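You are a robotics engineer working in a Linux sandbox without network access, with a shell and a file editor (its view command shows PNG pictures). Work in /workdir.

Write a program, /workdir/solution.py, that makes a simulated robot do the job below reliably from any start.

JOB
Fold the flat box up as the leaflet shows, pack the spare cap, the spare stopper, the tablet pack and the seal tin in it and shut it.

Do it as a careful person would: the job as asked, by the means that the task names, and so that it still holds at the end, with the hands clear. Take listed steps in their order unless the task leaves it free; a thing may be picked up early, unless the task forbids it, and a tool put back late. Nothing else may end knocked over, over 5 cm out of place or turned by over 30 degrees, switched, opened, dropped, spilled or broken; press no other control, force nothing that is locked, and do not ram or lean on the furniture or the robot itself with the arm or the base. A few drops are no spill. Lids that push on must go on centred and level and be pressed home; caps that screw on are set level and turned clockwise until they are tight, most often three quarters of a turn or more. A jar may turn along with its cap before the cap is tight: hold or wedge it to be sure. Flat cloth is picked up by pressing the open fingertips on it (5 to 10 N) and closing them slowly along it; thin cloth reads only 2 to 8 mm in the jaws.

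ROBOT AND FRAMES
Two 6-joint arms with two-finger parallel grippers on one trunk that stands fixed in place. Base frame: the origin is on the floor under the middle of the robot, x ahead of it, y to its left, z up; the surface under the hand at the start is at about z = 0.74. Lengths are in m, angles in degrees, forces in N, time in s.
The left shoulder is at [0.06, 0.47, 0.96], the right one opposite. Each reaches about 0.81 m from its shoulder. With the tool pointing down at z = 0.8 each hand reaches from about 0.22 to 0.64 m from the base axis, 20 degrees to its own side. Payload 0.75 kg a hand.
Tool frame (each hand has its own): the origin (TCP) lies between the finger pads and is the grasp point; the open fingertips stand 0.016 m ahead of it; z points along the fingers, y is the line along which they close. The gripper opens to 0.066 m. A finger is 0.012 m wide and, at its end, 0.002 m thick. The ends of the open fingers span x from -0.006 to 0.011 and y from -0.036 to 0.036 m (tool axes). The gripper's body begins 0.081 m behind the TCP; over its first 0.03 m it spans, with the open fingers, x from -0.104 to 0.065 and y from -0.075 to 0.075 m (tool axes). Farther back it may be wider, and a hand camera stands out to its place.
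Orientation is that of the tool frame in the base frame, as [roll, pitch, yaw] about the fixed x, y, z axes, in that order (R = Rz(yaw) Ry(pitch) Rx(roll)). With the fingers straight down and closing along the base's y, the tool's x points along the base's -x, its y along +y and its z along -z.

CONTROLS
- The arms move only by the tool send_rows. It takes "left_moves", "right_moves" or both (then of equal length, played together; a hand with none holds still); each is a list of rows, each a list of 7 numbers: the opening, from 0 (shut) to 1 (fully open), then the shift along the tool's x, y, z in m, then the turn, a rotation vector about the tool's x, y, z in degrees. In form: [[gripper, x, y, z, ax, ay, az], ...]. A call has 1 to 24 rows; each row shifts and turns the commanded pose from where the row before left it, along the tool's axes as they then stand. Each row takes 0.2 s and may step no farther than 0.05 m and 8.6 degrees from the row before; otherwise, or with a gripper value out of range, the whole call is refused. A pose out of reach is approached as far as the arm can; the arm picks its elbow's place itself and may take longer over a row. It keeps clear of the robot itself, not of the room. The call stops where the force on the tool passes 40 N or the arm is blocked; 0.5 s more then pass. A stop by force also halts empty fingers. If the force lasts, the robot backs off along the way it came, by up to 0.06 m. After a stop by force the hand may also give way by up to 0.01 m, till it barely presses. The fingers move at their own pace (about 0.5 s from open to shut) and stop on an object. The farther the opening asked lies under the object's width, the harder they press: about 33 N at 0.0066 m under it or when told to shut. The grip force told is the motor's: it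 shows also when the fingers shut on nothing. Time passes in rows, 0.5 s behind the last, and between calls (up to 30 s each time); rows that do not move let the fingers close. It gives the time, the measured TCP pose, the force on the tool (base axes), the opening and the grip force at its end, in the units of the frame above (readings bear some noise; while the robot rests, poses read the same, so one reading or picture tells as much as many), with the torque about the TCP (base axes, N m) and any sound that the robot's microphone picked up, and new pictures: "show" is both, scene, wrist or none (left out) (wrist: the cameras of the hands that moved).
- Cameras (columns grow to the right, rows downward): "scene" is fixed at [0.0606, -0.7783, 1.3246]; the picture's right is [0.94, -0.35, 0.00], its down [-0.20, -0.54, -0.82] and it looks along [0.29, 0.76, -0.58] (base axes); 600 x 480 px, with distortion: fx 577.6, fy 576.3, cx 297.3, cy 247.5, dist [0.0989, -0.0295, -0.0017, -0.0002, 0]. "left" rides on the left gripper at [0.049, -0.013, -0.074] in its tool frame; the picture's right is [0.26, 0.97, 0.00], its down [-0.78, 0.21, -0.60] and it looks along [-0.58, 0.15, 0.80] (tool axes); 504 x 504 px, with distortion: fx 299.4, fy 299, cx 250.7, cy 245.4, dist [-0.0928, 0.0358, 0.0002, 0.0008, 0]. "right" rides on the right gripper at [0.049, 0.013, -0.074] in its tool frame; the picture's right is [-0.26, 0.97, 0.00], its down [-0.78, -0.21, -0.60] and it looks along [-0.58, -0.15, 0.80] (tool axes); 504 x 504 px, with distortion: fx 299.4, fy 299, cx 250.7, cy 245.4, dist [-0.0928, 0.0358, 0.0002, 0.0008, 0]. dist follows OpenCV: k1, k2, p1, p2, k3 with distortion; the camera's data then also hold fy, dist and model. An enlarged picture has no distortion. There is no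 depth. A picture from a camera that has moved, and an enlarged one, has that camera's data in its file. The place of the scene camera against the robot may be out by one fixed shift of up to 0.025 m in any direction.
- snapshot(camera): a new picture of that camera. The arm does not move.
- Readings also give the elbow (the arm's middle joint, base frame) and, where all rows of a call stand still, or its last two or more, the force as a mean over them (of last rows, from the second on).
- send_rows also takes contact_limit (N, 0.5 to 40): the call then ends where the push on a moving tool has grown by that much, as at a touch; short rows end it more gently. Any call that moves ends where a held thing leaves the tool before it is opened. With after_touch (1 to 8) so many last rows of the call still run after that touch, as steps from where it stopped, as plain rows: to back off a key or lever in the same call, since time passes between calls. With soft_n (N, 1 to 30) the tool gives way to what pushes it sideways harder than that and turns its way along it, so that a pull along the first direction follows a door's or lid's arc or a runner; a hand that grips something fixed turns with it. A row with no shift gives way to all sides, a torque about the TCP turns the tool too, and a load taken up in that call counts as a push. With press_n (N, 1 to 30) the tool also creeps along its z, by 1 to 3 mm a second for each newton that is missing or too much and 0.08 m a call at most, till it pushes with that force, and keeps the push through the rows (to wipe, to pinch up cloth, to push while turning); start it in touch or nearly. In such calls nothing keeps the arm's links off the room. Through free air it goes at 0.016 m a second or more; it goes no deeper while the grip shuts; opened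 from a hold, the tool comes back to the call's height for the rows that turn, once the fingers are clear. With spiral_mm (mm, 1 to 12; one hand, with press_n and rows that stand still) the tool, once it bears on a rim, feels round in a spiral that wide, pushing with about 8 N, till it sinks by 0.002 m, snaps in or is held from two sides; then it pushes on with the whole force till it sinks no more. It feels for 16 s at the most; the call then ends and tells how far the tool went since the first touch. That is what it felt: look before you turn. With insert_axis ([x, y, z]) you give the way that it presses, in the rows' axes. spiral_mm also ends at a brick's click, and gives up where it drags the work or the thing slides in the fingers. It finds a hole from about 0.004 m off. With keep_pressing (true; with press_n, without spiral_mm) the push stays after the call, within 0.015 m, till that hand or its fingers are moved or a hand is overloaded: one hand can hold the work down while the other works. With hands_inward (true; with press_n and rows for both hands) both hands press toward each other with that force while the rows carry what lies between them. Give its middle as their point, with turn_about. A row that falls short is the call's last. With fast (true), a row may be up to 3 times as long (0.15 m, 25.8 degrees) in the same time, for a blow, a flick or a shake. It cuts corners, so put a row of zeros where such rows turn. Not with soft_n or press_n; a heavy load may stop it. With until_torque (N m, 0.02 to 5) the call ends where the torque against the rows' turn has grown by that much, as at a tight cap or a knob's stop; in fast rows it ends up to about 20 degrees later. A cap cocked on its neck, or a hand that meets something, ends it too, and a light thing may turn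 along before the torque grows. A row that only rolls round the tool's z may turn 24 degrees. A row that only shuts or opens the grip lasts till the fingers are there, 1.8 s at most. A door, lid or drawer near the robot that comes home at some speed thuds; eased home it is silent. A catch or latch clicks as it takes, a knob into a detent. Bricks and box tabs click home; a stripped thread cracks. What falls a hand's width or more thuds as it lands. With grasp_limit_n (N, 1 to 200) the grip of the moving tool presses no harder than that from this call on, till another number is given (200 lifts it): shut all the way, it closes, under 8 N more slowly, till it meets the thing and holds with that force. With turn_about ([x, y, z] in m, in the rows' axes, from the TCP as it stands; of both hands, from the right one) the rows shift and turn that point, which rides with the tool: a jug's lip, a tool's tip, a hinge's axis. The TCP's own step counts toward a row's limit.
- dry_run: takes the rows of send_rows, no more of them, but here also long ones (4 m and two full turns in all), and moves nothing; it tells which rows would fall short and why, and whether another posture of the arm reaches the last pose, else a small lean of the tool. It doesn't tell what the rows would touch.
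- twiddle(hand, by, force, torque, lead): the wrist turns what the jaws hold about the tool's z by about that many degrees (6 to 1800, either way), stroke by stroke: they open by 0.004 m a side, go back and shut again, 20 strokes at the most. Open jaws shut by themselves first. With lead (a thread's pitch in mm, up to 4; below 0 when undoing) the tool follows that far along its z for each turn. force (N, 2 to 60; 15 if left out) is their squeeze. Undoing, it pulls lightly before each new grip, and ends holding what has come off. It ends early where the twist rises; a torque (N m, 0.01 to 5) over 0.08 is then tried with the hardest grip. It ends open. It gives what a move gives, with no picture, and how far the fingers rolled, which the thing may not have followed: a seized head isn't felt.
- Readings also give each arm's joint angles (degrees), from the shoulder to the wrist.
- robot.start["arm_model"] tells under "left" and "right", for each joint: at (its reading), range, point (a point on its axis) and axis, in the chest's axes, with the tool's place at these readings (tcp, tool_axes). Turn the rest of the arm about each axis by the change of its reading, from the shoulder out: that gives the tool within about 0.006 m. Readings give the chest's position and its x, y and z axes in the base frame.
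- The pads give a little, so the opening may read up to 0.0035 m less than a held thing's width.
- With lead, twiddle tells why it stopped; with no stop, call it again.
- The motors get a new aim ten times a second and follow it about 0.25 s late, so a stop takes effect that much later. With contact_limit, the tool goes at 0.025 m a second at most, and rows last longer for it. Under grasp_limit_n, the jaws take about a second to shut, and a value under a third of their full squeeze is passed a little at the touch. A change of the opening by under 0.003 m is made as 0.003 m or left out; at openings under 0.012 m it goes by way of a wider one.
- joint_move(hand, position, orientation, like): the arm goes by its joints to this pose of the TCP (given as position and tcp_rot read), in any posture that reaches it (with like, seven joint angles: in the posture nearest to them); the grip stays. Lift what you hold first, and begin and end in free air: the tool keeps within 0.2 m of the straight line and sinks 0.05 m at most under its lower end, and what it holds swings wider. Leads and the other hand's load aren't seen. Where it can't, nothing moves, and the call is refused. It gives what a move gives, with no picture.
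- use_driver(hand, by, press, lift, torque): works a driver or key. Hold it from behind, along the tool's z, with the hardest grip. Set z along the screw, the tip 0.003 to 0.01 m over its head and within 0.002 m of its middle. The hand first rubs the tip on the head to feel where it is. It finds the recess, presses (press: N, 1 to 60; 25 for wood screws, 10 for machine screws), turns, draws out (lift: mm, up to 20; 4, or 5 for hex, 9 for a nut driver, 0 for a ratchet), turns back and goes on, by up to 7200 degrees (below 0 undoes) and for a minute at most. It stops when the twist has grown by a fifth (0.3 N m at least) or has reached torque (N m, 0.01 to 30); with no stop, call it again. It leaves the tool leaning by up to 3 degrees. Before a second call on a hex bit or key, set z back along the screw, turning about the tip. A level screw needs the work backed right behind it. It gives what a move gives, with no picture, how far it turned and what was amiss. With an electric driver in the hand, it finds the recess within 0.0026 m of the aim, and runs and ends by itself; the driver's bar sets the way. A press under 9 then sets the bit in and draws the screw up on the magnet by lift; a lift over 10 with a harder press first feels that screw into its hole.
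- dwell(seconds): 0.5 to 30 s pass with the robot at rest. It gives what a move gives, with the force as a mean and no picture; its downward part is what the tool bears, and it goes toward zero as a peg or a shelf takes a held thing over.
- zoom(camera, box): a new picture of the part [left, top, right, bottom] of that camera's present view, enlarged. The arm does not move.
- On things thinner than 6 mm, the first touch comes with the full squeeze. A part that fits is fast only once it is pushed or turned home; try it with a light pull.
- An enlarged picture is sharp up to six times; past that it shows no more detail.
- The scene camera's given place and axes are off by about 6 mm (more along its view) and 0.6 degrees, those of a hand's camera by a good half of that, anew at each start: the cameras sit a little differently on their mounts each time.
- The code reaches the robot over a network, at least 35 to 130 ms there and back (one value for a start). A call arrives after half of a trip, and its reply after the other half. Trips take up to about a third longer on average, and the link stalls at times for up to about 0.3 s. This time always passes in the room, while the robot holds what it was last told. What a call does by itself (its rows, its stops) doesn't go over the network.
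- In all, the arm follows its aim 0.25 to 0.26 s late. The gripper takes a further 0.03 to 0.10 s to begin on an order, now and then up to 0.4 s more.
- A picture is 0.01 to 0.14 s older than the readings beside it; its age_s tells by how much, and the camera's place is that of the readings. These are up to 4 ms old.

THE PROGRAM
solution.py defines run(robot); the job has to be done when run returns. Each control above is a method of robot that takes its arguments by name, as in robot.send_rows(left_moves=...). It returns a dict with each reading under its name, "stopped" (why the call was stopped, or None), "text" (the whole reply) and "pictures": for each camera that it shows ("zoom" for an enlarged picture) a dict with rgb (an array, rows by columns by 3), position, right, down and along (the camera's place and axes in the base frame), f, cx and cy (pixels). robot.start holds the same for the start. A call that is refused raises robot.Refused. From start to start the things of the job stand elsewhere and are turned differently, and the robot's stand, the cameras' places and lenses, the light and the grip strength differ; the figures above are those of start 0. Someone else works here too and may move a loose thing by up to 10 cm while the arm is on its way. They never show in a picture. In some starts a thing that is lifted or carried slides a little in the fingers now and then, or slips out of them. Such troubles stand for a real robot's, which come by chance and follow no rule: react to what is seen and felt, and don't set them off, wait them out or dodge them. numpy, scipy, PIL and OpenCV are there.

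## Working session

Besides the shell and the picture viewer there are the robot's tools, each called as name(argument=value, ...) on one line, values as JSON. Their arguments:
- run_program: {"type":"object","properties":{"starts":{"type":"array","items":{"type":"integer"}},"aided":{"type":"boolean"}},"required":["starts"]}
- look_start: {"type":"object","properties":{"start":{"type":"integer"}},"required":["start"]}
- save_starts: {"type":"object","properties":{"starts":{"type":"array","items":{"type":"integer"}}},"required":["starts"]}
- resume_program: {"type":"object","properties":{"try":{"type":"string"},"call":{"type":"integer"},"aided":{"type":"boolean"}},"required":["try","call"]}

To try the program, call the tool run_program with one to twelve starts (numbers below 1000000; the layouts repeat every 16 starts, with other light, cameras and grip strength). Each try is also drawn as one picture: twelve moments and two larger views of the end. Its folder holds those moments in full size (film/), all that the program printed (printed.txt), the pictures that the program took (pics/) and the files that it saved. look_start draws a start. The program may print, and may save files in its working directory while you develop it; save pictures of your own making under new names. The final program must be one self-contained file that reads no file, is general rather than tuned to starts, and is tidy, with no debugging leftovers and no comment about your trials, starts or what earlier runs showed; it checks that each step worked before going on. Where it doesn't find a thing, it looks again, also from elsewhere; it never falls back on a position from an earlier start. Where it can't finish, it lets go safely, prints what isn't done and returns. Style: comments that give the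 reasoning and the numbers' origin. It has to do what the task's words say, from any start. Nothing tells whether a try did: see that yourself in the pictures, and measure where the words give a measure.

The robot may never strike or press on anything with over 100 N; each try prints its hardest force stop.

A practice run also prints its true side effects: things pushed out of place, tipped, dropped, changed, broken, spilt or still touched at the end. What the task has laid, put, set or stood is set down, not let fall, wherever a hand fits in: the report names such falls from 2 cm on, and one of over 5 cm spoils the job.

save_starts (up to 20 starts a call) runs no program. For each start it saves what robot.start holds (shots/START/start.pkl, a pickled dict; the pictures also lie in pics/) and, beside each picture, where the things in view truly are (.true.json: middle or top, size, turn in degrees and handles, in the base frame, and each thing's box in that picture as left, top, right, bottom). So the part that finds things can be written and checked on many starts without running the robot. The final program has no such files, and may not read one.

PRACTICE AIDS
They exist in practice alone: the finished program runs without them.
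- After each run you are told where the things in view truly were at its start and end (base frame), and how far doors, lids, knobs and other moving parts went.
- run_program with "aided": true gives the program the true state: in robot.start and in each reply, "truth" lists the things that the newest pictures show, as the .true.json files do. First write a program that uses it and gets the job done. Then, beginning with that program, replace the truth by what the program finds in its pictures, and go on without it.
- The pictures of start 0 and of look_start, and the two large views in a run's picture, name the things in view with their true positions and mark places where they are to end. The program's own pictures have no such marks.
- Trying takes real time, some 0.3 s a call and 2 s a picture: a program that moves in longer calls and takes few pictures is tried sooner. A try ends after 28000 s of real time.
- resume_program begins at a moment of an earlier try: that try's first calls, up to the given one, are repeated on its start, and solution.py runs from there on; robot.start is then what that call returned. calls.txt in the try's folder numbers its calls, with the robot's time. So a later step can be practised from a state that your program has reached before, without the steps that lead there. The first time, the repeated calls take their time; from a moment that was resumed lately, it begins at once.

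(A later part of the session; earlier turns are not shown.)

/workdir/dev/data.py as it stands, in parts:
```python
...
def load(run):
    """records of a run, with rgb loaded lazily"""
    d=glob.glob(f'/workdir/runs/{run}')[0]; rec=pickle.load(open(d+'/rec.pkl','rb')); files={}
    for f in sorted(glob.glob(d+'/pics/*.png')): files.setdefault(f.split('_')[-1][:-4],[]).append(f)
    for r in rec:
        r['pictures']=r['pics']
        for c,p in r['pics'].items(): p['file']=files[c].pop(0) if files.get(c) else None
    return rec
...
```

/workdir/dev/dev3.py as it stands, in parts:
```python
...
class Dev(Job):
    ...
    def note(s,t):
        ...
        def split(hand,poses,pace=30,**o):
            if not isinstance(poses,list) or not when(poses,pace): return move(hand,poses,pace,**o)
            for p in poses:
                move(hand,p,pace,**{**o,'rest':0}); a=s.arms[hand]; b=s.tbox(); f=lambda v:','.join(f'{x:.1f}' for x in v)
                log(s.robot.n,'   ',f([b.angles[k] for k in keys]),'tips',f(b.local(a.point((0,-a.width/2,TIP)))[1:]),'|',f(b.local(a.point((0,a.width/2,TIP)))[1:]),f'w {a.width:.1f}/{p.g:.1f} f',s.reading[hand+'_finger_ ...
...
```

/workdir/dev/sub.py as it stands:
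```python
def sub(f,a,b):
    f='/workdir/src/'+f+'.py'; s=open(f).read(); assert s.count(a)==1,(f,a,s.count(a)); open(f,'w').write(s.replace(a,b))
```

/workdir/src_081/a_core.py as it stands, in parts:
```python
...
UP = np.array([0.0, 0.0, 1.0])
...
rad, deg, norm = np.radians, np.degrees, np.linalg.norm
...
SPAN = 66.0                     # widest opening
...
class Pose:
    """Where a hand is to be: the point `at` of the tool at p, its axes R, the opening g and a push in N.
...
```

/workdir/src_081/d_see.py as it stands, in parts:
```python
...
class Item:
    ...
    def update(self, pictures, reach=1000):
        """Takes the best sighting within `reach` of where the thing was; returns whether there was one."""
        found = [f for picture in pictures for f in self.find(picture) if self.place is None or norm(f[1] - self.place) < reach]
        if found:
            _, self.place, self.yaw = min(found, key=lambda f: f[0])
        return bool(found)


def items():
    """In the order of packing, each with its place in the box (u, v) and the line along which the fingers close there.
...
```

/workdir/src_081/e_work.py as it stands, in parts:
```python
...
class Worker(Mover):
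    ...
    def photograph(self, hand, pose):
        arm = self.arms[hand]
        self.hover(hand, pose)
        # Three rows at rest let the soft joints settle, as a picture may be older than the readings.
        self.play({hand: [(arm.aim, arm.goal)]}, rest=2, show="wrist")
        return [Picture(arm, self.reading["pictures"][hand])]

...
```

View /tmp/m.png

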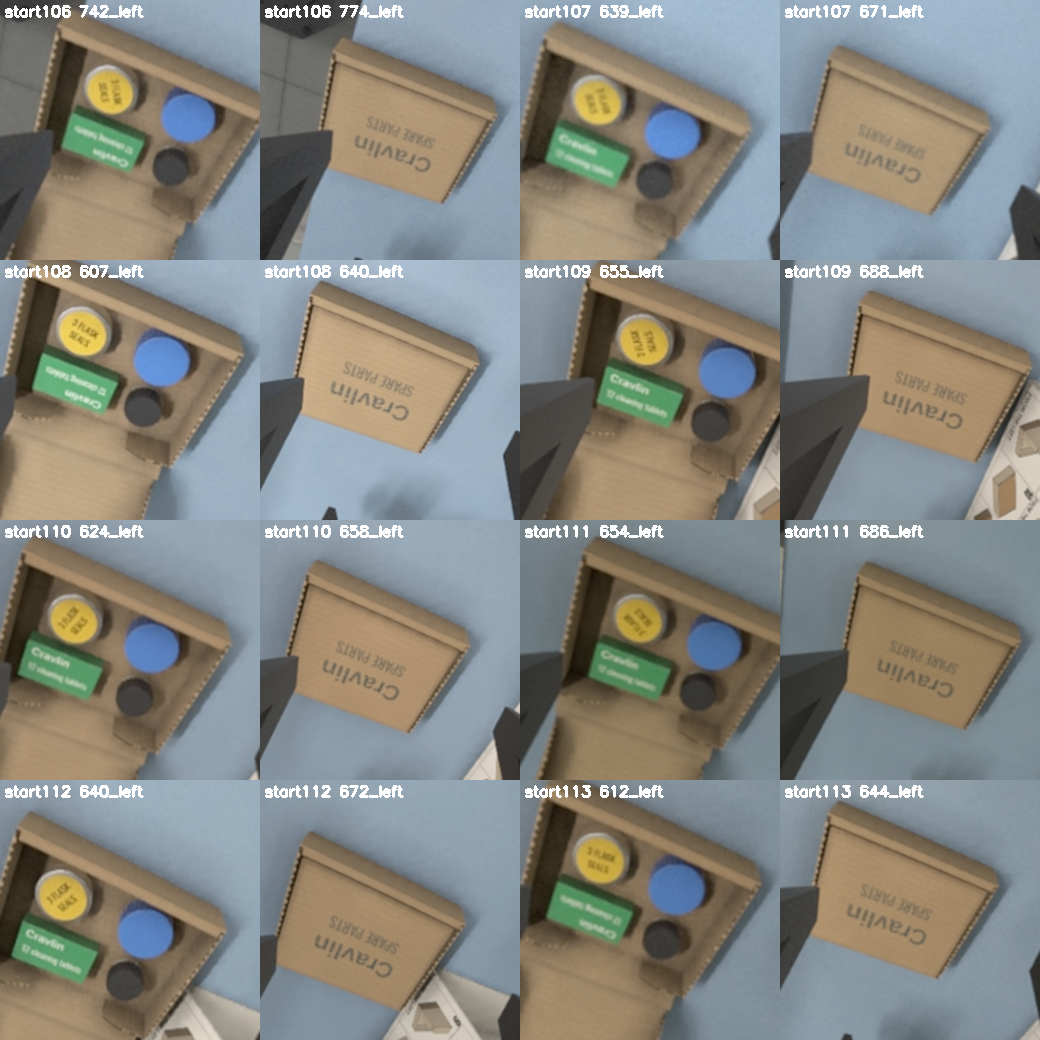

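run_program(starts=[114,115,116,117,118,119,120,121], aided=false)

```text
start 114: the program ran to its end; ended at 1499 s after 625 calls; force stops 0; side effects: none; picture: runs/082_start114/film.png
truly, at the start (base frame, m): flat box middle [0.455, 0.042, 0.741], turned -169.0 degrees; spare cap middle [0.489, 0.28, 0.752], turned -178.0 degrees; flat box inside top [0.455, 0.04, 0.743], turned -169.0 degrees; spare stopper middle [0.581, 0.38, 0.753], turned -18.0 degrees; tablet pack middle [0.332, -0.269, 0.75], turned 61.0 degrees; seal tin middle [0.509, -0.317, 0.749], turned -157.0 degrees; flat box inner wall middle [0.426, 0.184, 0.741], turned to 0.0 degrees (shut 90.0, open 0.0); flat box wall top middle [0.431, 0.16, 0.741], turned to -0.0 degrees (shut 90.0, open 0.0); flat box right front ear middle [0.324, 0.116, 0.741], turned to -0.0 degrees (shut 90.0, open 0.0); flat box front wall middle [0.436, 0.136, 0.741], turned to -0.0 degrees (shut 90.0, open 0.0); flat box right back ear middle [0.363, -0.073, 0.741], turned to 0.0 degrees (shut 90.0, open 0.0); flat box right side middle [0.344, 0.02, 0.741], turned to 0.0 degrees (shut 90.0, open 0.0); flat box left front ear middle [0.546, 0.16, 0.741], turned to -0.0 degrees (shut 90.0, open 0.0); flat box right lid wing middle [0.391, -0.164, 0.741], turned to 0.0 degrees (shut 90.0, open 0.0); flat box left side middle [0.565, 0.064, 0.741], turned to 0.0 degrees (shut 90.0, open 0.0); flat box back wall middle [0.473, -0.052, 0.741], turned to -0.0 degrees (shut 90.0, open 0.0)
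truly, at the end (base frame, m): flat box inside top [0.397, 0.049, 0.743], turned -178.0 degrees; flat box wall top middle [0.395, 0.122, 0.785], turned to 88.2 degrees (shut 90.0, open 0.0); flat box front wall middle [0.395, 0.125, 0.763], turned to 89.3 degrees (shut 90.0, open 0.0); flat box inner wall middle [0.395, 0.118, 0.764], turned to 90.9 degrees (shut 90.0, open 0.0); flat box lid flap middle [0.395, 0.114, 0.761], turned to 84.1 degrees (shut 90.0, open 0.0); flat box lid middle [0.397, 0.044, 0.781], turned to 95.4 degrees (shut 90.0, open 0.0); flat box back wall middle [0.399, -0.024, 0.763], turned to 87.3 degrees (shut 90.0, open 0.0); flat box right side middle [0.305, 0.048, 0.763], turned to 89.6 degrees (shut 90.0, open 0.0); flat box left side middle [0.488, 0.054, 0.763], turned to 89.6 degrees (shut 90.0, open 0.0)
truly, parts that move: flat box inner wall turns from 90 (shut) to 0 (open) degrees: 0 at the start, 0 to 110.3 on the way, 90.9 at the end; flat box wall top turns from 90 (shut) to 0 (open) degrees: -0 at the start, -0 to 90 on the way, 88.2 at the end; flat box right front ear turns from 90 (shut) to 0 (open) degrees: -0 at the start, -0 to 151.7 on the way, 89.5 at the end; flat box front wall turns from 90 (shut) to 0 (open) degrees: -0 at the start, -0.1 to 90.7 on the way, 89.3 at the end; flat box right back ear turns from 90 (shut) to 0 (open) degrees: 0 at the start, 0 to 156.6 on the way, 89.4 at the end; flat box right side turns from 90 (shut) to 0 (open) degrees: 0 at the start, 0 to 132.7 on the way, 89.6 at the end; flat box left front ear turns from 90 (shut) to 0 (open) degrees: -0 at the start, -0.4 to 145 on the way, 89.5 at the end; flat box right lid wing turns from 90 (shut) to 0 (open) degrees: 0 at the start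, 0 to 170.7 on the way, 98.5 at the end
The box is folded, packed and shut.

start 115: the program ran to its end; ended at 1501 s after 631 calls; force stops 0; side effects: none; picture: runs/082_start115/film.png
truly, at the start (base frame, m): flat box middle [0.422, -0.094, 0.741], turned 165.0 degrees; spare cap middle [0.324, 0.174, 0.752], turned -91.0 degrees; flat box inside top [0.421, -0.095, 0.743], turned 165.0 degrees; spare stopper middle [0.487, 0.231, 0.753], turned -48.0 degrees; tablet pack middle [0.417, -0.468, 0.75], turned -54.0 degrees; seal tin middle [0.646, -0.362, 0.749], turned -36.0 degrees; flat box right front ear middle [0.337, 0.03, 0.741], turned to -0.0 degrees (shut 90.0, open 0.0); flat box lid middle [0.374, -0.274, 0.741], turned to -0.0 degrees (shut 90.0, open 0.0); flat box lid flap middle [0.352, -0.357, 0.741], turned to 0.0 degrees (shut 90.0, open 0.0); flat box inner wall middle [0.459, 0.047, 0.741], turned to 0.0 degrees (shut 90.0, open 0.0); flat box wall top middle [0.453, 0.023, 0.741], turned to -0.0 degrees (shut 90.0, open 0.0); flat box front wall middle [0.446, -0.001, 0.741], turned to -0.0 degrees (shut 90.0, open 0.0); flat box right lid wing middle [0.274, -0.25, 0.741], turned to 0.0 degrees (shut 90.0, open 0.0); flat box left lid wing middle [0.473, -0.303, 0.741], turned to 0.0 degrees (shut 90.0, open 0.0); flat box right side middle [0.312, -0.065, 0.741], turned to 0.0 degrees (shut 90.0, open 0.0); flat box back wall middle [0.397, -0.186, 0.741], turned to -0.0 degrees (shut 90.0, open 0.0)
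truly, at the end (base frame, m): flat box inside top [0.414, 0.045, 0.743], turned 180.0 degrees; flat box wall top middle [0.414, 0.118, 0.785], turned to 87.2 degrees (shut 90.0, open 0.0); flat box front wall middle [0.414, 0.121, 0.763], turned to 89.3 degrees (shut 90.0, open 0.0); flat box inner wall middle [0.414, 0.114, 0.764], turned to 91.9 degrees (shut 90.0, open 0.0); flat box lid flap middle [0.414, 0.109, 0.761], turned to 84.1 degrees (shut 90.0, open 0.0); flat box lid middle [0.414, 0.04, 0.781], turned to 95.4 degrees (shut 90.0, open 0.0); flat box back wall middle [0.413, -0.029, 0.763], turned to 87.3 degrees (shut 90.0, open 0.0); flat box right side middle [0.322, 0.047, 0.763], turned to 89.7 degrees (shut 90.0, open 0.0); flat box left side middle [0.505, 0.046, 0.763], turned to 89.7 degrees (shut 90.0, open 0.0)
truly, parts that move: flat box right front ear turns from 90 (shut) to 0 (open) degrees: -0 at the start, -0.2 to 154.3 on the way, 89.5 at the end; flat box lid turns from 90 (shut) to 0 (open) degrees: -0 at the start, -0.3 to 95.4 on the way, 95.4 at the end; flat box lid flap turns from 90 (shut) to 0 (open) degrees: 0 at the start, 0 to 106.7 on the way, 84.1 at the end; flat box inner wall turns from 90 (shut) to 0 (open) degrees: 0 at the start, 0 to 110.2 on the way, 91.9 at the end; flat box wall top turns from 90 (shut) to 0 (open) degrees: -0 at the start, -0 to 88.9 on the way, 87.2 at the end; flat box front wall turns from 90 (shut) to 0 (open) degrees: -0 at the start, -0.1 to 90.7 on the way, 89.3 at the end; flat box right lid wing turns from 90 (shut) to 0 (open) degrees: 0 at the start, 0 to 168.8 on the way, 97.5 at the end; flat box left lid wing turns from 90 (shut) to 0 (open) degrees: 0 at the start, 0 to 172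 on the way, 99.8 at the end
The box is folded, packed and shut.

start 116: the program ran to its end; ended at 1477 s after 614 calls; force stops 0; side effects: none; picture: runs/082_start116/film.png
truly, at the start (base frame, m): flat box middle [0.441, 0.005, 0.741], turned -173.0 degrees; spare cap middle [0.39, 0.353, 0.752], turned 129.0 degrees; flat box inside top [0.442, 0.003, 0.743], turned -173.0 degrees; spare stopper middle [0.501, 0.221, 0.753], turned 144.0 degrees; tablet pack middle [0.339, -0.312, 0.75], turned -94.0 degrees; seal tin middle [0.435, -0.375, 0.749], turned -31.0 degrees; flat box right front ear middle [0.317, 0.088, 0.741], turned to -0.0 degrees (shut 90.0, open 0.0); flat box wall top middle [0.426, 0.125, 0.741], turned to -0.0 degrees (shut 90.0, open 0.0); flat box inner wall middle [0.423, 0.149, 0.741], turned to 0.0 degrees (shut 90.0, open 0.0); flat box front wall middle [0.429, 0.1, 0.741], turned to -0.0 degrees (shut 90.0, open 0.0); flat box right back ear middle [0.341, -0.103, 0.741], turned to 0.0 degrees (shut 90.0, open 0.0); flat box right side middle [0.329, -0.009, 0.741], turned to 0.0 degrees (shut 90.0, open 0.0); flat box right lid wing middle [0.363, -0.195, 0.741], turned to 0.0 degrees (shut 90.0, open 0.0); flat box back wall middle [0.453, -0.09, 0.741], turned to -0.0 degrees (shut 90.0, open 0.0); flat box lid middle [0.465, -0.18, 0.741], turned to 0.0 degrees (shut 90.0, open 0.0); flat box left front ear middle [0.541, 0.116, 0.741], turned to -0.0 degrees (shut 90.0, open 0.0)
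truly, at the end (base frame, m): flat box inside top [0.407, 0.049, 0.743], turned 179.0 degrees; flat box wall top middle [0.409, 0.121, 0.785], turned to 88.0 degrees (shut 90.0, open 0.0); flat box front wall middle [0.409, 0.125, 0.763], turned to 89.3 degrees (shut 90.0, open 0.0); flat box inner wall middle [0.408, 0.117, 0.764], turned to 91.1 degrees (shut 90.0, open 0.0); flat box lid flap middle [0.408, 0.113, 0.761], turned to 84.1 degrees (shut 90.0, open 0.0); flat box lid middle [0.407, 0.043, 0.781], turned to 95.4 degrees (shut 90.0, open 0.0); flat box back wall middle [0.406, -0.025, 0.763], turned to 87.3 degrees (shut 90.0, open 0.0); flat box right lid wing middle [0.323, 0.047, 0.765], turned to 98.9 degrees (shut 90.0, open 0.0); flat box right side middle [0.316, 0.052, 0.763], turned to 89.7 degrees (shut 90.0, open 0.0); flat box left side middle [0.499, 0.049, 0.763], turned to 89.7 degrees (shut 90.0, open 0.0); box leaflet middle [0.779, -0.178, 0.873], turned -103.0 degrees
truly, parts that move: flat box right front ear turns from 90 (shut) to 0 (open) degrees: -0 at the start, -1.2 to 153.2 on the way, 89.5 at the end; flat box wall top turns from 90 (shut) to 0 (open) degrees: -0 at the start, -0 to 89.7 on the way, 88 at the end; flat box inner wall turns from 90 (shut) to 0 (open) degrees: 0 at the start, 0 to 110.6 on the way, 91.1 at the end; flat box front wall turns from 90 (shut) to 0 (open) degrees: -0 at the start, -0.1 to 90.7 on the way, 89.3 at the end; flat box right back ear turns from 90 (shut) to 0 (open) degrees: 0 at the start, -1.2 to 154 on the way, 89.4 at the end; flat box right side turns from 90 (shut) to 0 (open) degrees: 0 at the start, 0 to 134.8 on the way, 89.7 at the end; flat box right lid wing turns from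 90 (shut) to 0 (open) degrees: 0 at the start, 0 to 171.3 on the way, 98.9 at the end; flat box back wall turns from 90 (shut) to 0 (open) degrees: -0 at the start, -0.3 to 90.6 on the way, 87.3 at the end
The box is folded, packed and shut.

start 117: the program ran to its end; ended at 1451 s after 614 calls; force stops 1, the hardest at 40 N; side effects: none; picture: runs/082_start117/film.png
truly, at the start (base frame, m): flat box middle [0.476, 0.079, 0.741], turned 177.0 degrees; spare cap middle [0.576, 0.312, 0.752], turned -142.0 degrees; flat box inside top [0.476, 0.078, 0.743], turned 177.0 degrees; spare stopper middle [0.334, 0.334, 0.753], turned -81.0 degrees; tablet pack middle [0.359, -0.299, 0.75], turned -102.0 degrees; seal tin middle [0.286, -0.188, 0.749], turned 53.0 degrees; flat box right front ear middle [0.368, 0.182, 0.741], turned to -0.0 degrees (shut 90.0, open 0.0); flat box inner wall middle [0.483, 0.224, 0.741], turned to 0.0 degrees (shut 90.0, open 0.0); flat box wall top middle [0.482, 0.2, 0.741], turned to -0.0 degrees (shut 90.0, open 0.0); flat box front wall middle [0.481, 0.175, 0.741], turned to -0.0 degrees (shut 90.0, open 0.0); flat box right side middle [0.363, 0.085, 0.741], turned to 0.0 degrees (shut 90.0, open 0.0); flat box right back ear middle [0.359, -0.01, 0.741], turned to 0.0 degrees (shut 90.0, open 0.0); flat box right lid wing middle [0.365, -0.105, 0.741], turned to 0.0 degrees (shut 90.0, open 0.0); flat box left front ear middle [0.594, 0.172, 0.741], turned to -0.0 degrees (shut 90.0, open 0.0); flat box back wall middle [0.472, -0.016, 0.741], turned to -0.0 degrees (shut 90.0, open 0.0); flat box left side middle [0.59, 0.074, 0.741], turned to 0.0 degrees (shut 90.0, open 0.0)
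truly, at the end (base frame, m): flat box inside top [0.406, 0.042, 0.743], turned -180.0 degrees; flat box wall top middle [0.406, 0.115, 0.785], turned to 84.9 degrees (shut 90.0, open 0.0); flat box front wall middle [0.406, 0.118, 0.763], turned to 89.3 degrees (shut 90.0, open 0.0); flat box inner wall middle [0.406, 0.111, 0.764], turned to 94.1 degrees (shut 90.0, open 0.0); flat box lid flap middle [0.406, 0.107, 0.761], turned to 84.1 degrees (shut 90.0, open 0.0); flat box lid middle [0.406, 0.037, 0.781], turned to 95.4 degrees (shut 90.0, open 0.0); flat box back wall middle [0.406, -0.031, 0.763], turned to 87.3 degrees (shut 90.0, open 0.0); flat box right lid wing middle [0.321, 0.039, 0.765], turned to 99.3 degrees (shut 90.0, open 0.0); flat box right side middle [0.314, 0.044, 0.763], turned to 89.7 degrees (shut 90.0, open 0.0); flat box left side middle [0.497, 0.044, 0.763], turned to 89.7 degrees (shut 90.0, open 0.0); box leaflet middle [0.774, 0.23, 0.873], turned -100.0 degrees
truly, parts that move: flat box right front ear turns from 90 (shut) to 0 (open) degrees: -0 at the start, -0.6 to 149.5 on the way, 89.5 at the end; flat box inner wall turns from 90 (shut) to 0 (open) degrees: 0 at the start, 0 to 110 on the way, 94.1 at the end; flat box wall top turns from 90 (shut) to 0 (open) degrees: -0 at the start, -0 to 86.9 on the way, 84.9 at the end; flat box front wall turns from 90 (shut) to 0 (open) degrees: -0 at the start, -0.1 to 90.7 on the way, 89.3 at the end; flat box right side turns from 90 (shut) to 0 (open) degrees: 0 at the start, 0 to 134.4 on the way, 89.7 at the end; flat box right back ear turns from 90 (shut) to 0 (open) degrees: 0 at the start, -0.6 to 156.3 on the way, 89.4 at the end; flat box right lid wing turns from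 90 (shut) to 0 (open) degrees: 0 at the start, 0 to 171.8 on the way, 99.3 at the end; flat box left front ear turns from 90 (shut) to 0 (open) degrees: -0 at the start, -0.5 to 144.5 on the way, 89.5 at the end
The box is folded, packed and shut.

start 118: the program ran to its end; ended at 1427 s after 617 calls; force stops 0; side effects: none; picture: runs/082_start118/film.png
truly, at the start (base frame, m): flat box middle [0.438, 0.118, 0.741], turned -170.0 degrees; spare cap middle [0.323, 0.348, 0.752], turned -53.0 degrees; flat box inside top [0.439, 0.117, 0.743], turned -170.0 degrees; spare stopper middle [0.618, 0.274, 0.753], turned 70.0 degrees; tablet pack middle [0.324, -0.269, 0.75], turned 22.0 degrees; seal tin middle [0.45, -0.348, 0.749], turned -159.0 degrees; flat box right lid wing middle [0.368, -0.085, 0.741], turned to 0.0 degrees (shut 90.0, open 0.0); flat box right back ear middle [0.343, 0.006, 0.741], turned to 0.0 degrees (shut 90.0, open 0.0); flat box lid middle [0.469, -0.065, 0.741], turned to 0.0 degrees (shut 90.0, open 0.0); flat box lid flap middle [0.484, -0.15, 0.741], turned to 0.0 degrees (shut 90.0, open 0.0); flat box back wall middle [0.454, 0.024, 0.741], turned to -0.0 degrees (shut 90.0, open 0.0); flat box right side middle [0.327, 0.1, 0.741], turned to 0.0 degrees (shut 90.0, open 0.0); flat box left lid wing middle [0.572, -0.051, 0.741], turned to 0.0 degrees (shut 90.0, open 0.0); flat box right front ear middle [0.311, 0.196, 0.741], turned to -0.0 degrees (shut 90.0, open 0.0); flat box left back ear middle [0.565, 0.044, 0.741], turned to 0.0 degrees (shut 90.0, open 0.0); flat box front wall middle [0.422, 0.213, 0.741], turned to -0.0 degrees (shut 90.0, open 0.0)
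truly, at the end (base frame, m): flat box inside top [0.403, 0.048, 0.743], turned -178.0 degrees; flat box wall top middle [0.401, 0.12, 0.785], turned to 86.2 degrees (shut 90.0, open 0.0); flat box front wall middle [0.401, 0.124, 0.763], turned to 89.3 degrees (shut 90.0, open 0.0); flat box inner wall middle [0.401, 0.117, 0.764], turned to 92.9 degrees (shut 90.0, open 0.0); flat box lid flap middle [0.401, 0.112, 0.761], turned to 84.1 degrees (shut 90.0, open 0.0); flat box lid middle [0.403, 0.042, 0.781], turned to 95.4 degrees (shut 90.0, open 0.0); flat box back wall middle [0.405, -0.026, 0.763], turned to 87.3 degrees (shut 90.0, open 0.0); flat box right side middle [0.311, 0.047, 0.763], turned to 89.6 degrees (shut 90.0, open 0.0); flat box left side middle [0.494, 0.052, 0.763], turned to 89.6 degrees (shut 90.0, open 0.0)
truly, parts that move: flat box right lid wing turns from 90 (shut) to 0 (open) degrees: 0 at the start, 0 to 166.9 on the way, 96.3 at the end; flat box right back ear turns from 90 (shut) to 0 (open) degrees: 0 at the start, -1.2 to 156.2 on the way, 89.5 at the end; flat box lid turns from 90 (shut) to 0 (open) degrees: 0 at the start, -0.3 to 95.4 on the way, 95.4 at the end; flat box lid flap turns from 90 (shut) to 0 (open) degrees: 0 at the start, 0 to 108.1 on the way, 84.1 at the end; flat box back wall turns from 90 (shut) to 0 (open) degrees: -0 at the start, -0.2 to 90.6 on the way, 87.3 at the end; flat box right side turns from 90 (shut) to 0 (open) degrees: 0 at the start, 0 to 134.8 on the way, 89.6 at the end; flat box left lid wing turns from 90 (shut) to 0 (open) degrees: 0 at the start, 0 to 172 on the way, 99.9 at the end; flat box right front ear turns from 90 (shut) to 0 (open) degrees: -0 at the start, -1.3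 to 153.4 on the way, 89.5 at the end
The box is folded, packed and shut.

start 119: the program ran to its end; ended at 1539 s after 620 calls; force stops 0; side effects: none; picture: runs/082_start119/film.png
truly, at the start (base frame, m): flat box middle [0.262, 0.054, 0.741], turned -142.0 degrees; spare cap middle [0.294, 0.502, 0.752], turned -33.0 degrees; flat box inside top [0.263, 0.053, 0.743], turned -142.0 degrees; spare stopper middle [0.512, 0.422, 0.753], turned -165.0 degrees; tablet pack middle [0.311, -0.273, 0.75], turned 162.0 degrees; seal tin middle [0.468, -0.296, 0.749], turned -6.0 degrees; flat box left front ear middle [0.29, 0.201, 0.741], turned to -0.0 degrees (shut 90.0, open 0.0); flat box left side middle [0.35, 0.124, 0.741], turned to 0.0 degrees (shut 90.0, open 0.0); flat box right back ear middle [0.232, -0.091, 0.741], turned to 0.0 degrees (shut 90.0, open 0.0); flat box back wall middle [0.321, -0.021, 0.741], turned to -0.0 degrees (shut 90.0, open 0.0); flat box right lid wing middle [0.297, -0.159, 0.741], turned to 0.0 degrees (shut 90.0, open 0.0); flat box left back ear middle [0.409, 0.049, 0.741], turned to 0.0 degrees (shut 90.0, open 0.0); flat box lid middle [0.377, -0.093, 0.741], turned to 0.0 degrees (shut 90.0, open 0.0); flat box right side middle [0.173, -0.016, 0.741], turned to 0.0 degrees (shut 90.0, open 0.0); flat box front wall middle [0.202, 0.129, 0.741], turned to -0.0 degrees (shut 90.0, open 0.0); flat box wall top middle [0.187, 0.149, 0.741], turned to -0.0 degrees (shut 90.0, open 0.0)
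truly, at the end (base frame, m): flat box inside top [0.402, 0.062, 0.743], turned -178.0 degrees; flat box wall top middle [0.399, 0.135, 0.785], turned to 87.2 degrees (shut 90.0, open 0.0); flat box front wall middle [0.399, 0.138, 0.763], turned to 89.3 degrees (shut 90.0, open 0.0); flat box inner wall middle [0.4, 0.131, 0.764], turned to 91.8 degrees (shut 90.0, open 0.0); flat box lid flap middle [0.4, 0.126, 0.761], turned to 84.1 degrees (shut 90.0, open 0.0); flat box lid middle [0.402, 0.057, 0.781], turned to 95.4 degrees (shut 90.0, open 0.0); flat box back wall middle [0.405, -0.011, 0.763], turned to 87.3 degrees (shut 90.0, open 0.0); flat box right lid wing middle [0.318, 0.056, 0.765], turned to 98.0 degrees (shut 90.0, open 0.0); flat box right side middle [0.31, 0.06, 0.763], turned to 89.7 degrees (shut 90.0, open 0.0); flat box left side middle [0.494, 0.067, 0.763], turned to 89.7 degrees (shut 90.0, open 0.0); box leaflet middle [0.683, 0.107, 0.873], turned -74.0 degrees
truly, parts that move: flat box left front ear turns from 90 (shut) to 0 (open) degrees: -0 at the start, -0.4 to 146.2 on the way, 89.5 at the end; flat box left side turns from 90 (shut) to 0 (open) degrees: 0 at the start, 0 to 134.3 on the way, 89.7 at the end; flat box right back ear turns from 90 (shut) to 0 (open) degrees: 0 at the start, 0 to 153.7 on the way, 89.5 at the end; flat box back wall turns from 90 (shut) to 0 (open) degrees: -0 at the start, -0.1 to 90.6 on the way, 87.3 at the end; flat box right lid wing turns from 90 (shut) to 0 (open) degrees: 0 at the start, 0 to 169.1 on the way, 98 at the end; flat box left back ear turns from 90 (shut) to 0 (open) degrees: 0 at the start, -0.4 to 149.5 on the way, 89.4 at the end; flat box lid turns from 90 (shut)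 to 0 (open) degrees: 0 at the start, -0.3 to 95.4 on the way, 95.4 at the end; flat box right side turns from 90 (shut) to 0 (open) degrees: 0 at the start, 0 to 133.9 on the way, 89.7 at the end
The box is folded, packed and shut.

start 120: the program ran to its end; ended at 1492 s after 627 calls; force stops 0; side effects: none; picture: runs/082_start120/film.png
truly, at the start (base frame, m): flat box middle [0.428, 0.036, 0.741], turned 162.0 degrees; spare cap middle [0.396, 0.285, 0.752], turned 46.0 degrees; flat box inside top [0.428, 0.035, 0.743], turned 162.0 degrees; spare stopper middle [0.605, 0.239, 0.753], turned -156.0 degrees; tablet pack middle [0.49, -0.366, 0.75], turned 28.0 degrees; seal tin middle [0.586, -0.264, 0.749], turned -66.0 degrees; flat box lid middle [0.37, -0.141, 0.741], turned to 0.0 degrees (shut 90.0, open 0.0); flat box lid flap middle [0.343, -0.222, 0.741], turned to 0.0 degrees (shut 90.0, open 0.0); flat box left lid wing middle [0.467, -0.176, 0.741], turned to 0.0 degrees (shut 90.0, open 0.0); flat box right lid wing middle [0.271, -0.111, 0.741], turned to 0.0 degrees (shut 90.0, open 0.0); flat box back wall middle [0.398, -0.055, 0.741], turned to -0.0 degrees (shut 90.0, open 0.0); flat box left back ear middle [0.506, -0.09, 0.741], turned to 0.0 degrees (shut 90.0, open 0.0); flat box right back ear middle [0.291, -0.019, 0.741], turned to 0.0 degrees (shut 90.0, open 0.0); flat box right side middle [0.321, 0.072, 0.741], turned to 0.0 degrees (shut 90.0, open 0.0); flat box left side middle [0.536, 0.001, 0.741], turned to 0.0 degrees (shut 90.0, open 0.0); flat box right front ear middle [0.352, 0.165, 0.741], turned to -0.0 degrees (shut 90.0, open 0.0)
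truly, at the end (base frame, m): flat box middle [0.399, 0.045, 0.741], turned -179.0 degrees; flat box inside top [0.399, 0.043, 0.743], turned -179.0 degrees; flat box wall top middle [0.397, 0.116, 0.785], turned to 88.3 degrees (shut 90.0, open 0.0); flat box front wall middle [0.397, 0.119, 0.763], turned to 89.3 degrees (shut 90.0, open 0.0); flat box inner wall middle [0.398, 0.112, 0.764], turned to 90.8 degrees (shut 90.0, open 0.0); flat box lid flap middle [0.398, 0.108, 0.761], turned to 84.1 degrees (shut 90.0, open 0.0); flat box lid middle [0.399, 0.038, 0.781], turned to 95.4 degrees (shut 90.0, open 0.0); flat box back wall middle [0.4, -0.03, 0.763], turned to 87.3 degrees (shut 90.0, open 0.0); flat box right lid wing middle [0.314, 0.039, 0.765], turned to 97.0 degrees (shut 90.0, open 0.0); flat box right side middle [0.307, 0.044, 0.763], turned to 89.6 degrees (shut 90.0, open 0.0); flat box left side middle [0.49, 0.047, 0.763], turned to 89.6 degrees (shut 90.0, open 0.0)
truly, parts that move: flat box lid turns from 90 (shut) to 0 (open) degrees: 0 at the start, -0.2 to 95.4 on the way, 95.4 at the end; flat box lid flap turns from 90 (shut) to 0 (open) degrees: 0 at the start, 0 to 105.8 on the way, 84.1 at the end; flat box left lid wing turns from 90 (shut) to 0 (open) degrees: 0 at the start, 0 to 172 on the way, 99.9 at the end; flat box right lid wing turns from 90 (shut) to 0 (open) degrees: 0 at the start, 0 to 168.1 on the way, 97 at the end; flat box back wall turns from 90 (shut) to 0 (open) degrees: -0 at the start, -0.1 to 90.6 on the way, 87.3 at the end; flat box left back ear turns from 90 (shut) to 0 (open) degrees: 0 at the start, -0.5 to 148.4 on the way, 89.4 at the end; flat box right back ear turns from 90 (shut) to 0 (open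) degrees: 0 at the start, 0 to 155.4 on the way, 89.4 at the end; flat box right side turns from 90 (shut) to 0 (open) degrees: 0 at the start, 0 to 134.1 on the way, 89.6 at the end
The box is folded, packed and shut.

start 121: the program ran to its end; ended at 1468 s after 609 calls; force stops 0; side effects: none; picture: runs/082_start121/film.png
truly, at the start (base frame, m): flat box middle [0.377, 0.015, 0.741], turned 146.0 degrees; spare cap middle [0.48, 0.215, 0.752], turned -104.0 degrees; flat box inside top [0.376, 0.014, 0.743], turned 146.0 degrees; spare stopper middle [0.323, 0.345, 0.753], turned -115.0 degrees; tablet pack middle [0.417, -0.319, 0.75], turned 32.0 degrees; seal tin middle [0.44, -0.419, 0.749], turned 129.0 degrees; flat box right front ear middle [0.338, 0.159, 0.741], turned to -0.0 degrees (shut 90.0, open 0.0); flat box right side middle [0.283, 0.078, 0.741], turned to 0.0 degrees (shut 90.0, open 0.0); flat box front wall middle [0.43, 0.095, 0.741], turned to -0.0 degrees (shut 90.0, open 0.0); flat box wall top middle [0.444, 0.115, 0.741], turned to -0.0 degrees (shut 90.0, open 0.0); flat box inner wall middle [0.458, 0.136, 0.741], turned to 0.0 degrees (shut 90.0, open 0.0); flat box right back ear middle [0.23, -0.001, 0.741], turned to 0.0 degrees (shut 90.0, open 0.0); flat box back wall middle [0.323, -0.064, 0.741], turned to -0.0 degrees (shut 90.0, open 0.0); flat box left front ear middle [0.525, 0.033, 0.741], turned to -0.0 degrees (shut 90.0, open 0.0); flat box left side middle [0.471, -0.048, 0.741], turned to 0.0 degrees (shut 90.0, open 0.0); flat box lid middle [0.273, -0.14, 0.741], turned to 0.0 degrees (shut 90.0, open 0.0)
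truly, at the end (base frame, m): flat box middle [0.402, 0.053, 0.741], turned -178.0 degrees; flat box inside top [0.402, 0.051, 0.743], turned -178.0 degrees; flat box wall top middle [0.399, 0.124, 0.785], turned to 86.1 degrees (shut 90.0, open 0.0); flat box front wall middle [0.399, 0.127, 0.763], turned to 89.3 degrees (shut 90.0, open 0.0); flat box inner wall middle [0.399, 0.12, 0.764], turned to 92.9 degrees (shut 90.0, open 0.0); flat box lid flap middle [0.399, 0.116, 0.761], turned to 84.1 degrees (shut 90.0, open 0.0); flat box lid middle [0.402, 0.046, 0.781], turned to 95.4 degrees (shut 90.0, open 0.0); flat box back wall middle [0.405, -0.022, 0.763], turned to 87.3 degrees (shut 90.0, open 0.0); flat box right side middle [0.31, 0.049, 0.763], turned to 89.7 degrees (shut 90.0, open 0.0); flat box left side middle [0.493, 0.057, 0.763], turned to 89.7 degrees (shut 90.0, open 0.0); box leaflet middle [0.69, -0.093, 0.873], turned -81.0 degrees
truly, parts that move: flat box right front ear turns from 90 (shut) to 0 (open) degrees: -0 at the start, -0.4 to 151.9 on the way, 89.5 at the end; flat box right side turns from 90 (shut) to 0 (open) degrees: 0 at the start, 0 to 134.3 on the way, 89.7 at the end; flat box front wall turns from 90 (shut) to 0 (open) degrees: -0 at the start, -0.1 to 90.7 on the way, 89.3 at the end; flat box wall top turns from 90 (shut) to 0 (open) degrees: -0 at the start, -0 to 87.9 on the way, 86.1 at the end; flat box inner wall turns from 90 (shut) to 0 (open) degrees: 0 at the start, -0.1 to 110.1 on the way, 92.9 at the end; flat box right back ear turns from 90 (shut) to 0 (open) degrees: 0 at the start, -0.3 to 155.8 on the way, 89.4 at the end; flat box back wall turns from 90 (shut) to 0 (open) degrees: -0 at the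 start, -0.1 to 90.6 on the way, 87.3 at the end; flat box left front ear turns from 90 (shut) to 0 (open) degrees: -0 at the start, -0.4 to 146.2 on the way, 89.5 at the end
The box is folded, packed and shut.
```

```bash
cd /workdir; python3 dev/inside.py 082; cmp solution.py runs/082_start121/solution.py && cmp solution.py runs/081_start106/solution.py && echo same; grep -n "open(\|pickle\|truth\|note(" solution.py; cat runs/08[12]_*/printed.txt | sort | uniq -c; cut -d' ' -f4- runs/082_start117/calls.txt | sort | uniq -c; ls runs/082_start117/pics | head -4; cat $(ls runs/082_start117/pics/*.json | sed -n 20p) | head -c 700; echo
python3 - <<'E'
# low pictures = the hand's last look just over a thing, one for each approach to a grip
import glob,json
for run in sorted(glob.glob('/workdir/runs/08[12]_*')):
    out=[]
    for p in sorted(glob.glob(run+'/pics/*_left.json')+glob.glob(run+'/pics/*_right.json'),key=lambda p:int(p.split('/')[-1].split('_')[0])):
        j=json.load(open(p))
        if j['position'][2]<0.93: out.append(p.split('/')[-1][:-5].replace('_left','L').replace('_right','R'))
    print(run[-3:],' '.join(out))
E
```

```text
same
     16 The box is folded, packed and shut.
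     15 dwell
    599 send_rows
000_left.json
000_left.png
000_right.json
000_right.png
{"position": [0.5021, -0.1711, 1.0386], "right": [-0.8407, -0.4567, -0.291], "down": [-0.532, 0.797, 0.2861], "along": [0.1013, 0.3952, -0.9129], "f": 299.4, "cx": 250.7, "cy": 245.4, "fy": 299.0, "dist": [-0.0928, 0.0358, 0.0002, 0.0008, 0], "model": "radial", "age_s": 0.021}
106 081L 099L 117R 127R 144R 672L 688L 704R 723R
107 080L 098L 117R 134R 569L 585L 601R 620R
108 081L 099L 118R 135R 537L 552L 569R 587R
109 081L 099L 117R 135R 568L 584L 600R 615R 635R
110 080L 098L 116R 133R 554L 569L 586R 604R
111 080L 098L 107L 126R 143R 584L 599L 616R 634R
112 080L 098L 117R 562L 570L 586L 602R 621R
113 082R 100R 537L 553L 569R 588R 592R
114 080L 098L 117R 134R 585L 600L 617R 635R
115 080L 098L 117R 126R 144R 590L 605L 622R 640R
116 080L 098L 117R 134R 571L 586L 603R 623R
117 080L 098L 117R 134R 573L 588L 605R 624R
118 078L 096L 115R 133R 574L 590L 606R 625R
119 081L 100R 117R 580L 595L 611R 630R
120 080L 098L 117R 134R 582L 586L 601L 618R 636R
121 080L 098L 117R 566L 582L 598R 617R
```

View /tmp/m.png

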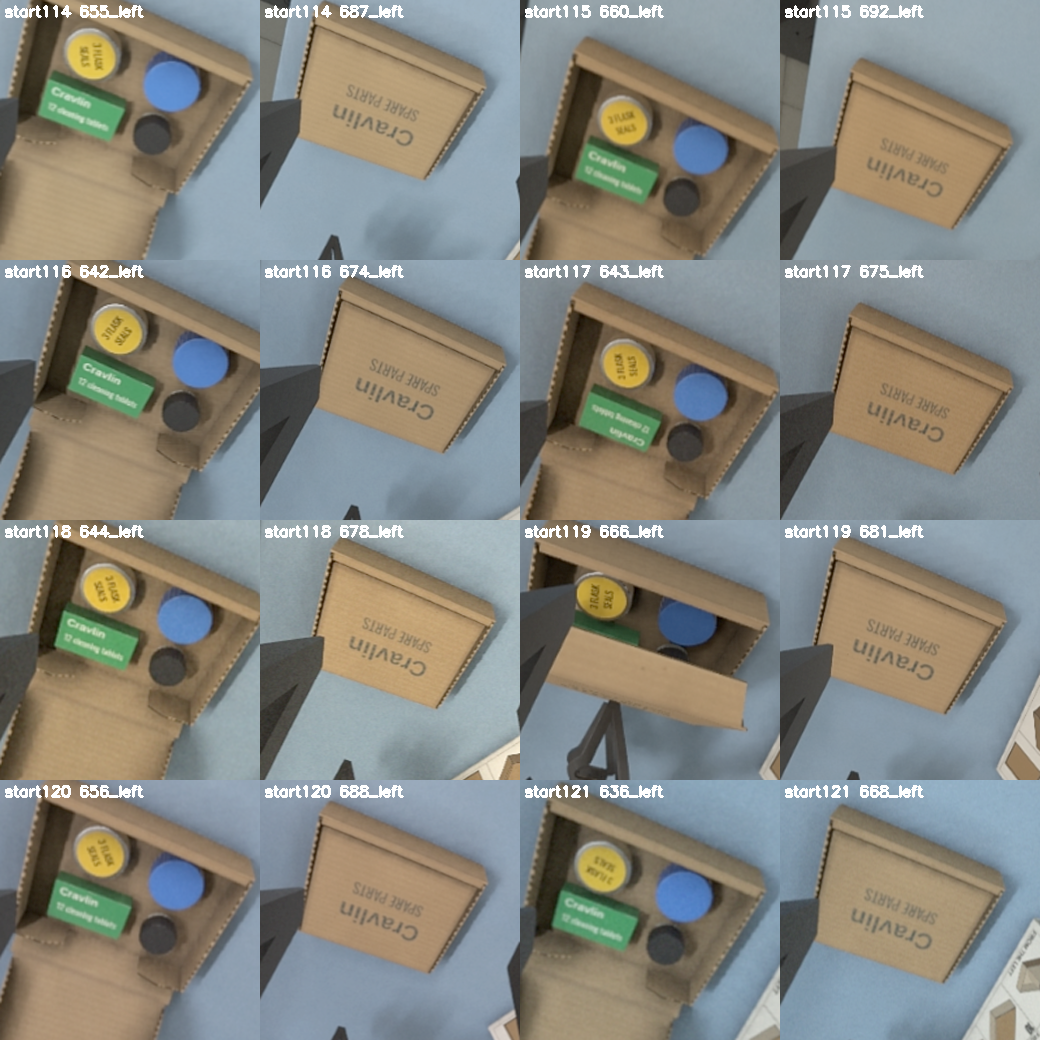

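```bash
cd /workdir; python3 - <<'E'
import glob,numpy as np,cv2
cases={106:(114,128),109:(597,616),111:(95,108),112:(559,571),113:(585,593),115:(114,127),120:(579,587),119:(646,652)}
rows=[]
for s,(a,b) in cases.items():
    run=glob.glob(f'/workdir/runs/08[12]_start{s}')[0]
    ps=[p for p in sorted(glob.glob(run+'/pics/*.png')) if a<=int(p.split('/')[-1].split('_')[0])<=b][:6]
    t=[]
    for p in ps:
        im=cv2.resize(cv2.imread(p),(170,170),interpolation=cv2.INTER_AREA); cv2.putText(im,f'{s} '+p.split('/')[-1][:-4],(3,13),0,.42,(255,255,255),1); t.append(im)
    rows.append(np.hstack(t+[0*t[0]]*(6-len(t))))
cv2.imwrite('/tmp/m.png',np.vstack(rows))
E
```

```text
(no output)
```

View /tmp/m.png

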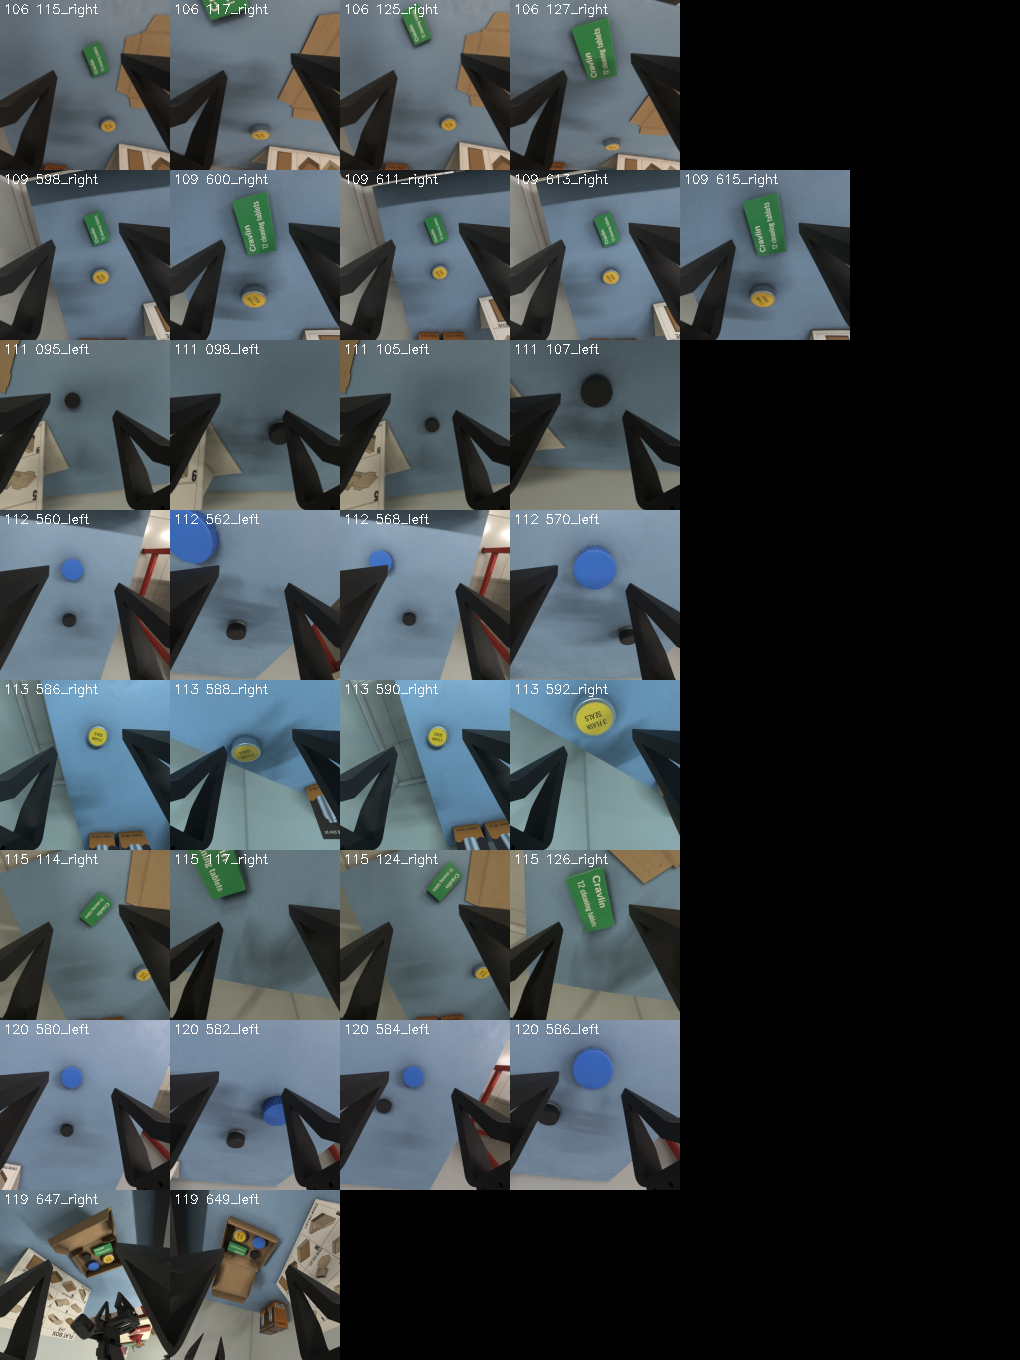

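```bash
cd /workdir; python3 - <<'E'
import glob,json
for s,a,b in((109,596,632),(115,112,128)):
    run=glob.glob(f'/workdir/runs/08[12]_start{s}')[0]
    calls=[l.split() for l in open(run+'/calls.txt')]
    t=[float(c[1]) for c in calls]
    print(s,len(calls),[p.split('/')[-1][:-4] for p in sorted(glob.glob(run+'/pics/*.png')) if a<=int(p.split('/')[-1].split('_')[0])<=b])
    k0=a-int(sorted(glob.glob(run+'/pics/*.png'))[-1].split('/')[-1].split('_')[0])+len(calls) if s==109 else a-30
    print(' '.join(f'{calls[i][0]}:{t[i]-t[i-1]:.1f}' for i in range(k0-2,k0+36)))
E
sed -n 140,215p src/c_move.py
cd dev; python3 - <<'E'
from sub import sub
sub('e_work','''        Someone may move the thing while the arm is on its way, so the hand looks once more from just over it.
        """
        for _ in range(5):
''','''        Someone may move the thing while the arm is on its way, so the hand looks once more from just over it.  If the
        thing is not made out from there, the hand goes down only when a new look from above finds it at the same place.
        """
        seen = None
        for _ in range(6):
''')
sub('e_work','''            seen = item.place
            item.update(self.photograph(hand, Pose(seen + 55 * UP, R, SPAN)), 150)
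            if norm(item.place - seen) > 8:
                continue
''','''            stayed, seen = seen is not None and norm(item.place - seen) < 8, item.place
            close_up = item.update(self.photograph(hand, Pose(seen + 55 * UP, R, SPAN)), 150)
            self.note((item.name, "close up", close_up, stayed))
            if norm(item.place - seen) > 8 or not (close_up or stayed):
                continue
''')
E
```

```text
109 626 ['598_right', '600_right', '611_right', '613_right', '615_right', '630_left']
531:1.2 532:1.8 533:2.2 534:1.1 535:3.5 536:1.7 537:1.2 538:1.6 539:1.2 540:1.8 541:2.6 542:2.1 543:1.2 544:0.9 545:1.2 546:1.3 547:0.9 548:1.1 549:1.8 550:1.2 551:0.8 552:1.1 553:1.7 554:1.2 555:1.8 556:2.5 557:1.5 558:5.4 559:3.2 560:1.6 561:1.1 562:1.0 563:1.4 564:1.8 565:5.4 566:2.9 567:3.5 568:1.2
115 631 ['114_right', '117_right', '124_right', '126_right']
81:3.0 82:0.9 83:1.2 84:0.9 85:1.4 86:1.7 87:1.8 88:1.2 89:1.8 90:1.5 91:1.2 92:2.4 93:1.1 94:1.8 95:4.8 96:1.3 97:1.6 98:2.2 99:1.1 100:2.7 101:1.2 102:1.8 103:2.6 104:1.1 105:2.3 106:0.9 107:1.2 108:0.9 109:1.2 110:1.8 111:1.7 112:1.2 113:2.4 114:1.1 115:2.2 116:1.2 117:1.7 118:2.2
    def travel(self, hand, pose):
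        """Goes through free air.  Where the robot keeps clear of itself it cuts a command short without a word."""
        arm = self.arms[hand]
        if self.apart(arm, arm.solve(pose), pose.g) < 0:
            raise Trouble(f"the {other(hand)} hand is in the way")
        for _ in range(3):
            self.play({hand: self.route(arm, pose)})
            if norm(arm.point() - pose.p) < 16:
                return arm.learn()
            self.note(("short", hand, arm.point() - pose.p))
            arm.settle()
        raise Trouble(f"the {hand} hand does not get to {pose.p.round()}")

    def hover(self, hand, pose):
        """Travels to a pose.  If the other hand only waits in the air nearby, it first makes room: more for work than
        for a look."""
        arm, needed = self.arms[hand], 40 if pose.tcp[2] > TABLE + 180 else 150
        if self.arms[other(hand)].goal.tcp[2] > TABLE + 170 and self.apart(arm, arm.solve(pose), pose.g) < needed:
            self.stand_by(other(hand))
        self.travel(hand, pose)

    def grip(self, hand, g, limit=None):
        """Only the fingers move; a row without a step lasts till they are there.  Returns the opening."""
        arm = self.arms[hand]
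        arm.goal = arm.goal.but(g=g)
        options = {"grasp_limit_n": limit} if limit else {}
        self.take(self.robot.send_rows(**{hand + "_moves": [[g / SPAN, 0, 0, 0, 0, 0, 0]] * 2}, **options))
        return arm.width

    def lift_clear(self, *hands, height=90):
        """Takes the push off and goes straight up."""
        goals = {h: self.arms[h].goal for h in hands}
        self.go(20, **{h: [p.slack(4 * UP), p.slack(max(TABLE + height - p.p[2], 5) * UP)] for h, p in goals.items()})

    def stand_by(self, *hands):
        for h in hands:
            side = self.arms[h].side
            pose = Pose(vec(310, 370 * side, TABLE + 170), rot_z(rad(-30 * side)) @ DOWN, self.arms[h].goal.g)
            if norm(self.arms[h].goal.tcp - pose.tcp) > 5:
                self.travel(h, pose)

    def viewpoint(self, hand, target, offset, heading):
        """The pose that puts the hand's camera at target + offset, with the picture's lower edge toward `heading`.

        The target shows 24 degrees off the tool's z, in the middle of the part that the open fingers leave free.
        """
        R = tool(-offset, np.cross(UP, heading)) @ rot_y(rad(24))
        return Pose(target + offset, R, SPAN, at=self.arms[hand].mount[0])
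```

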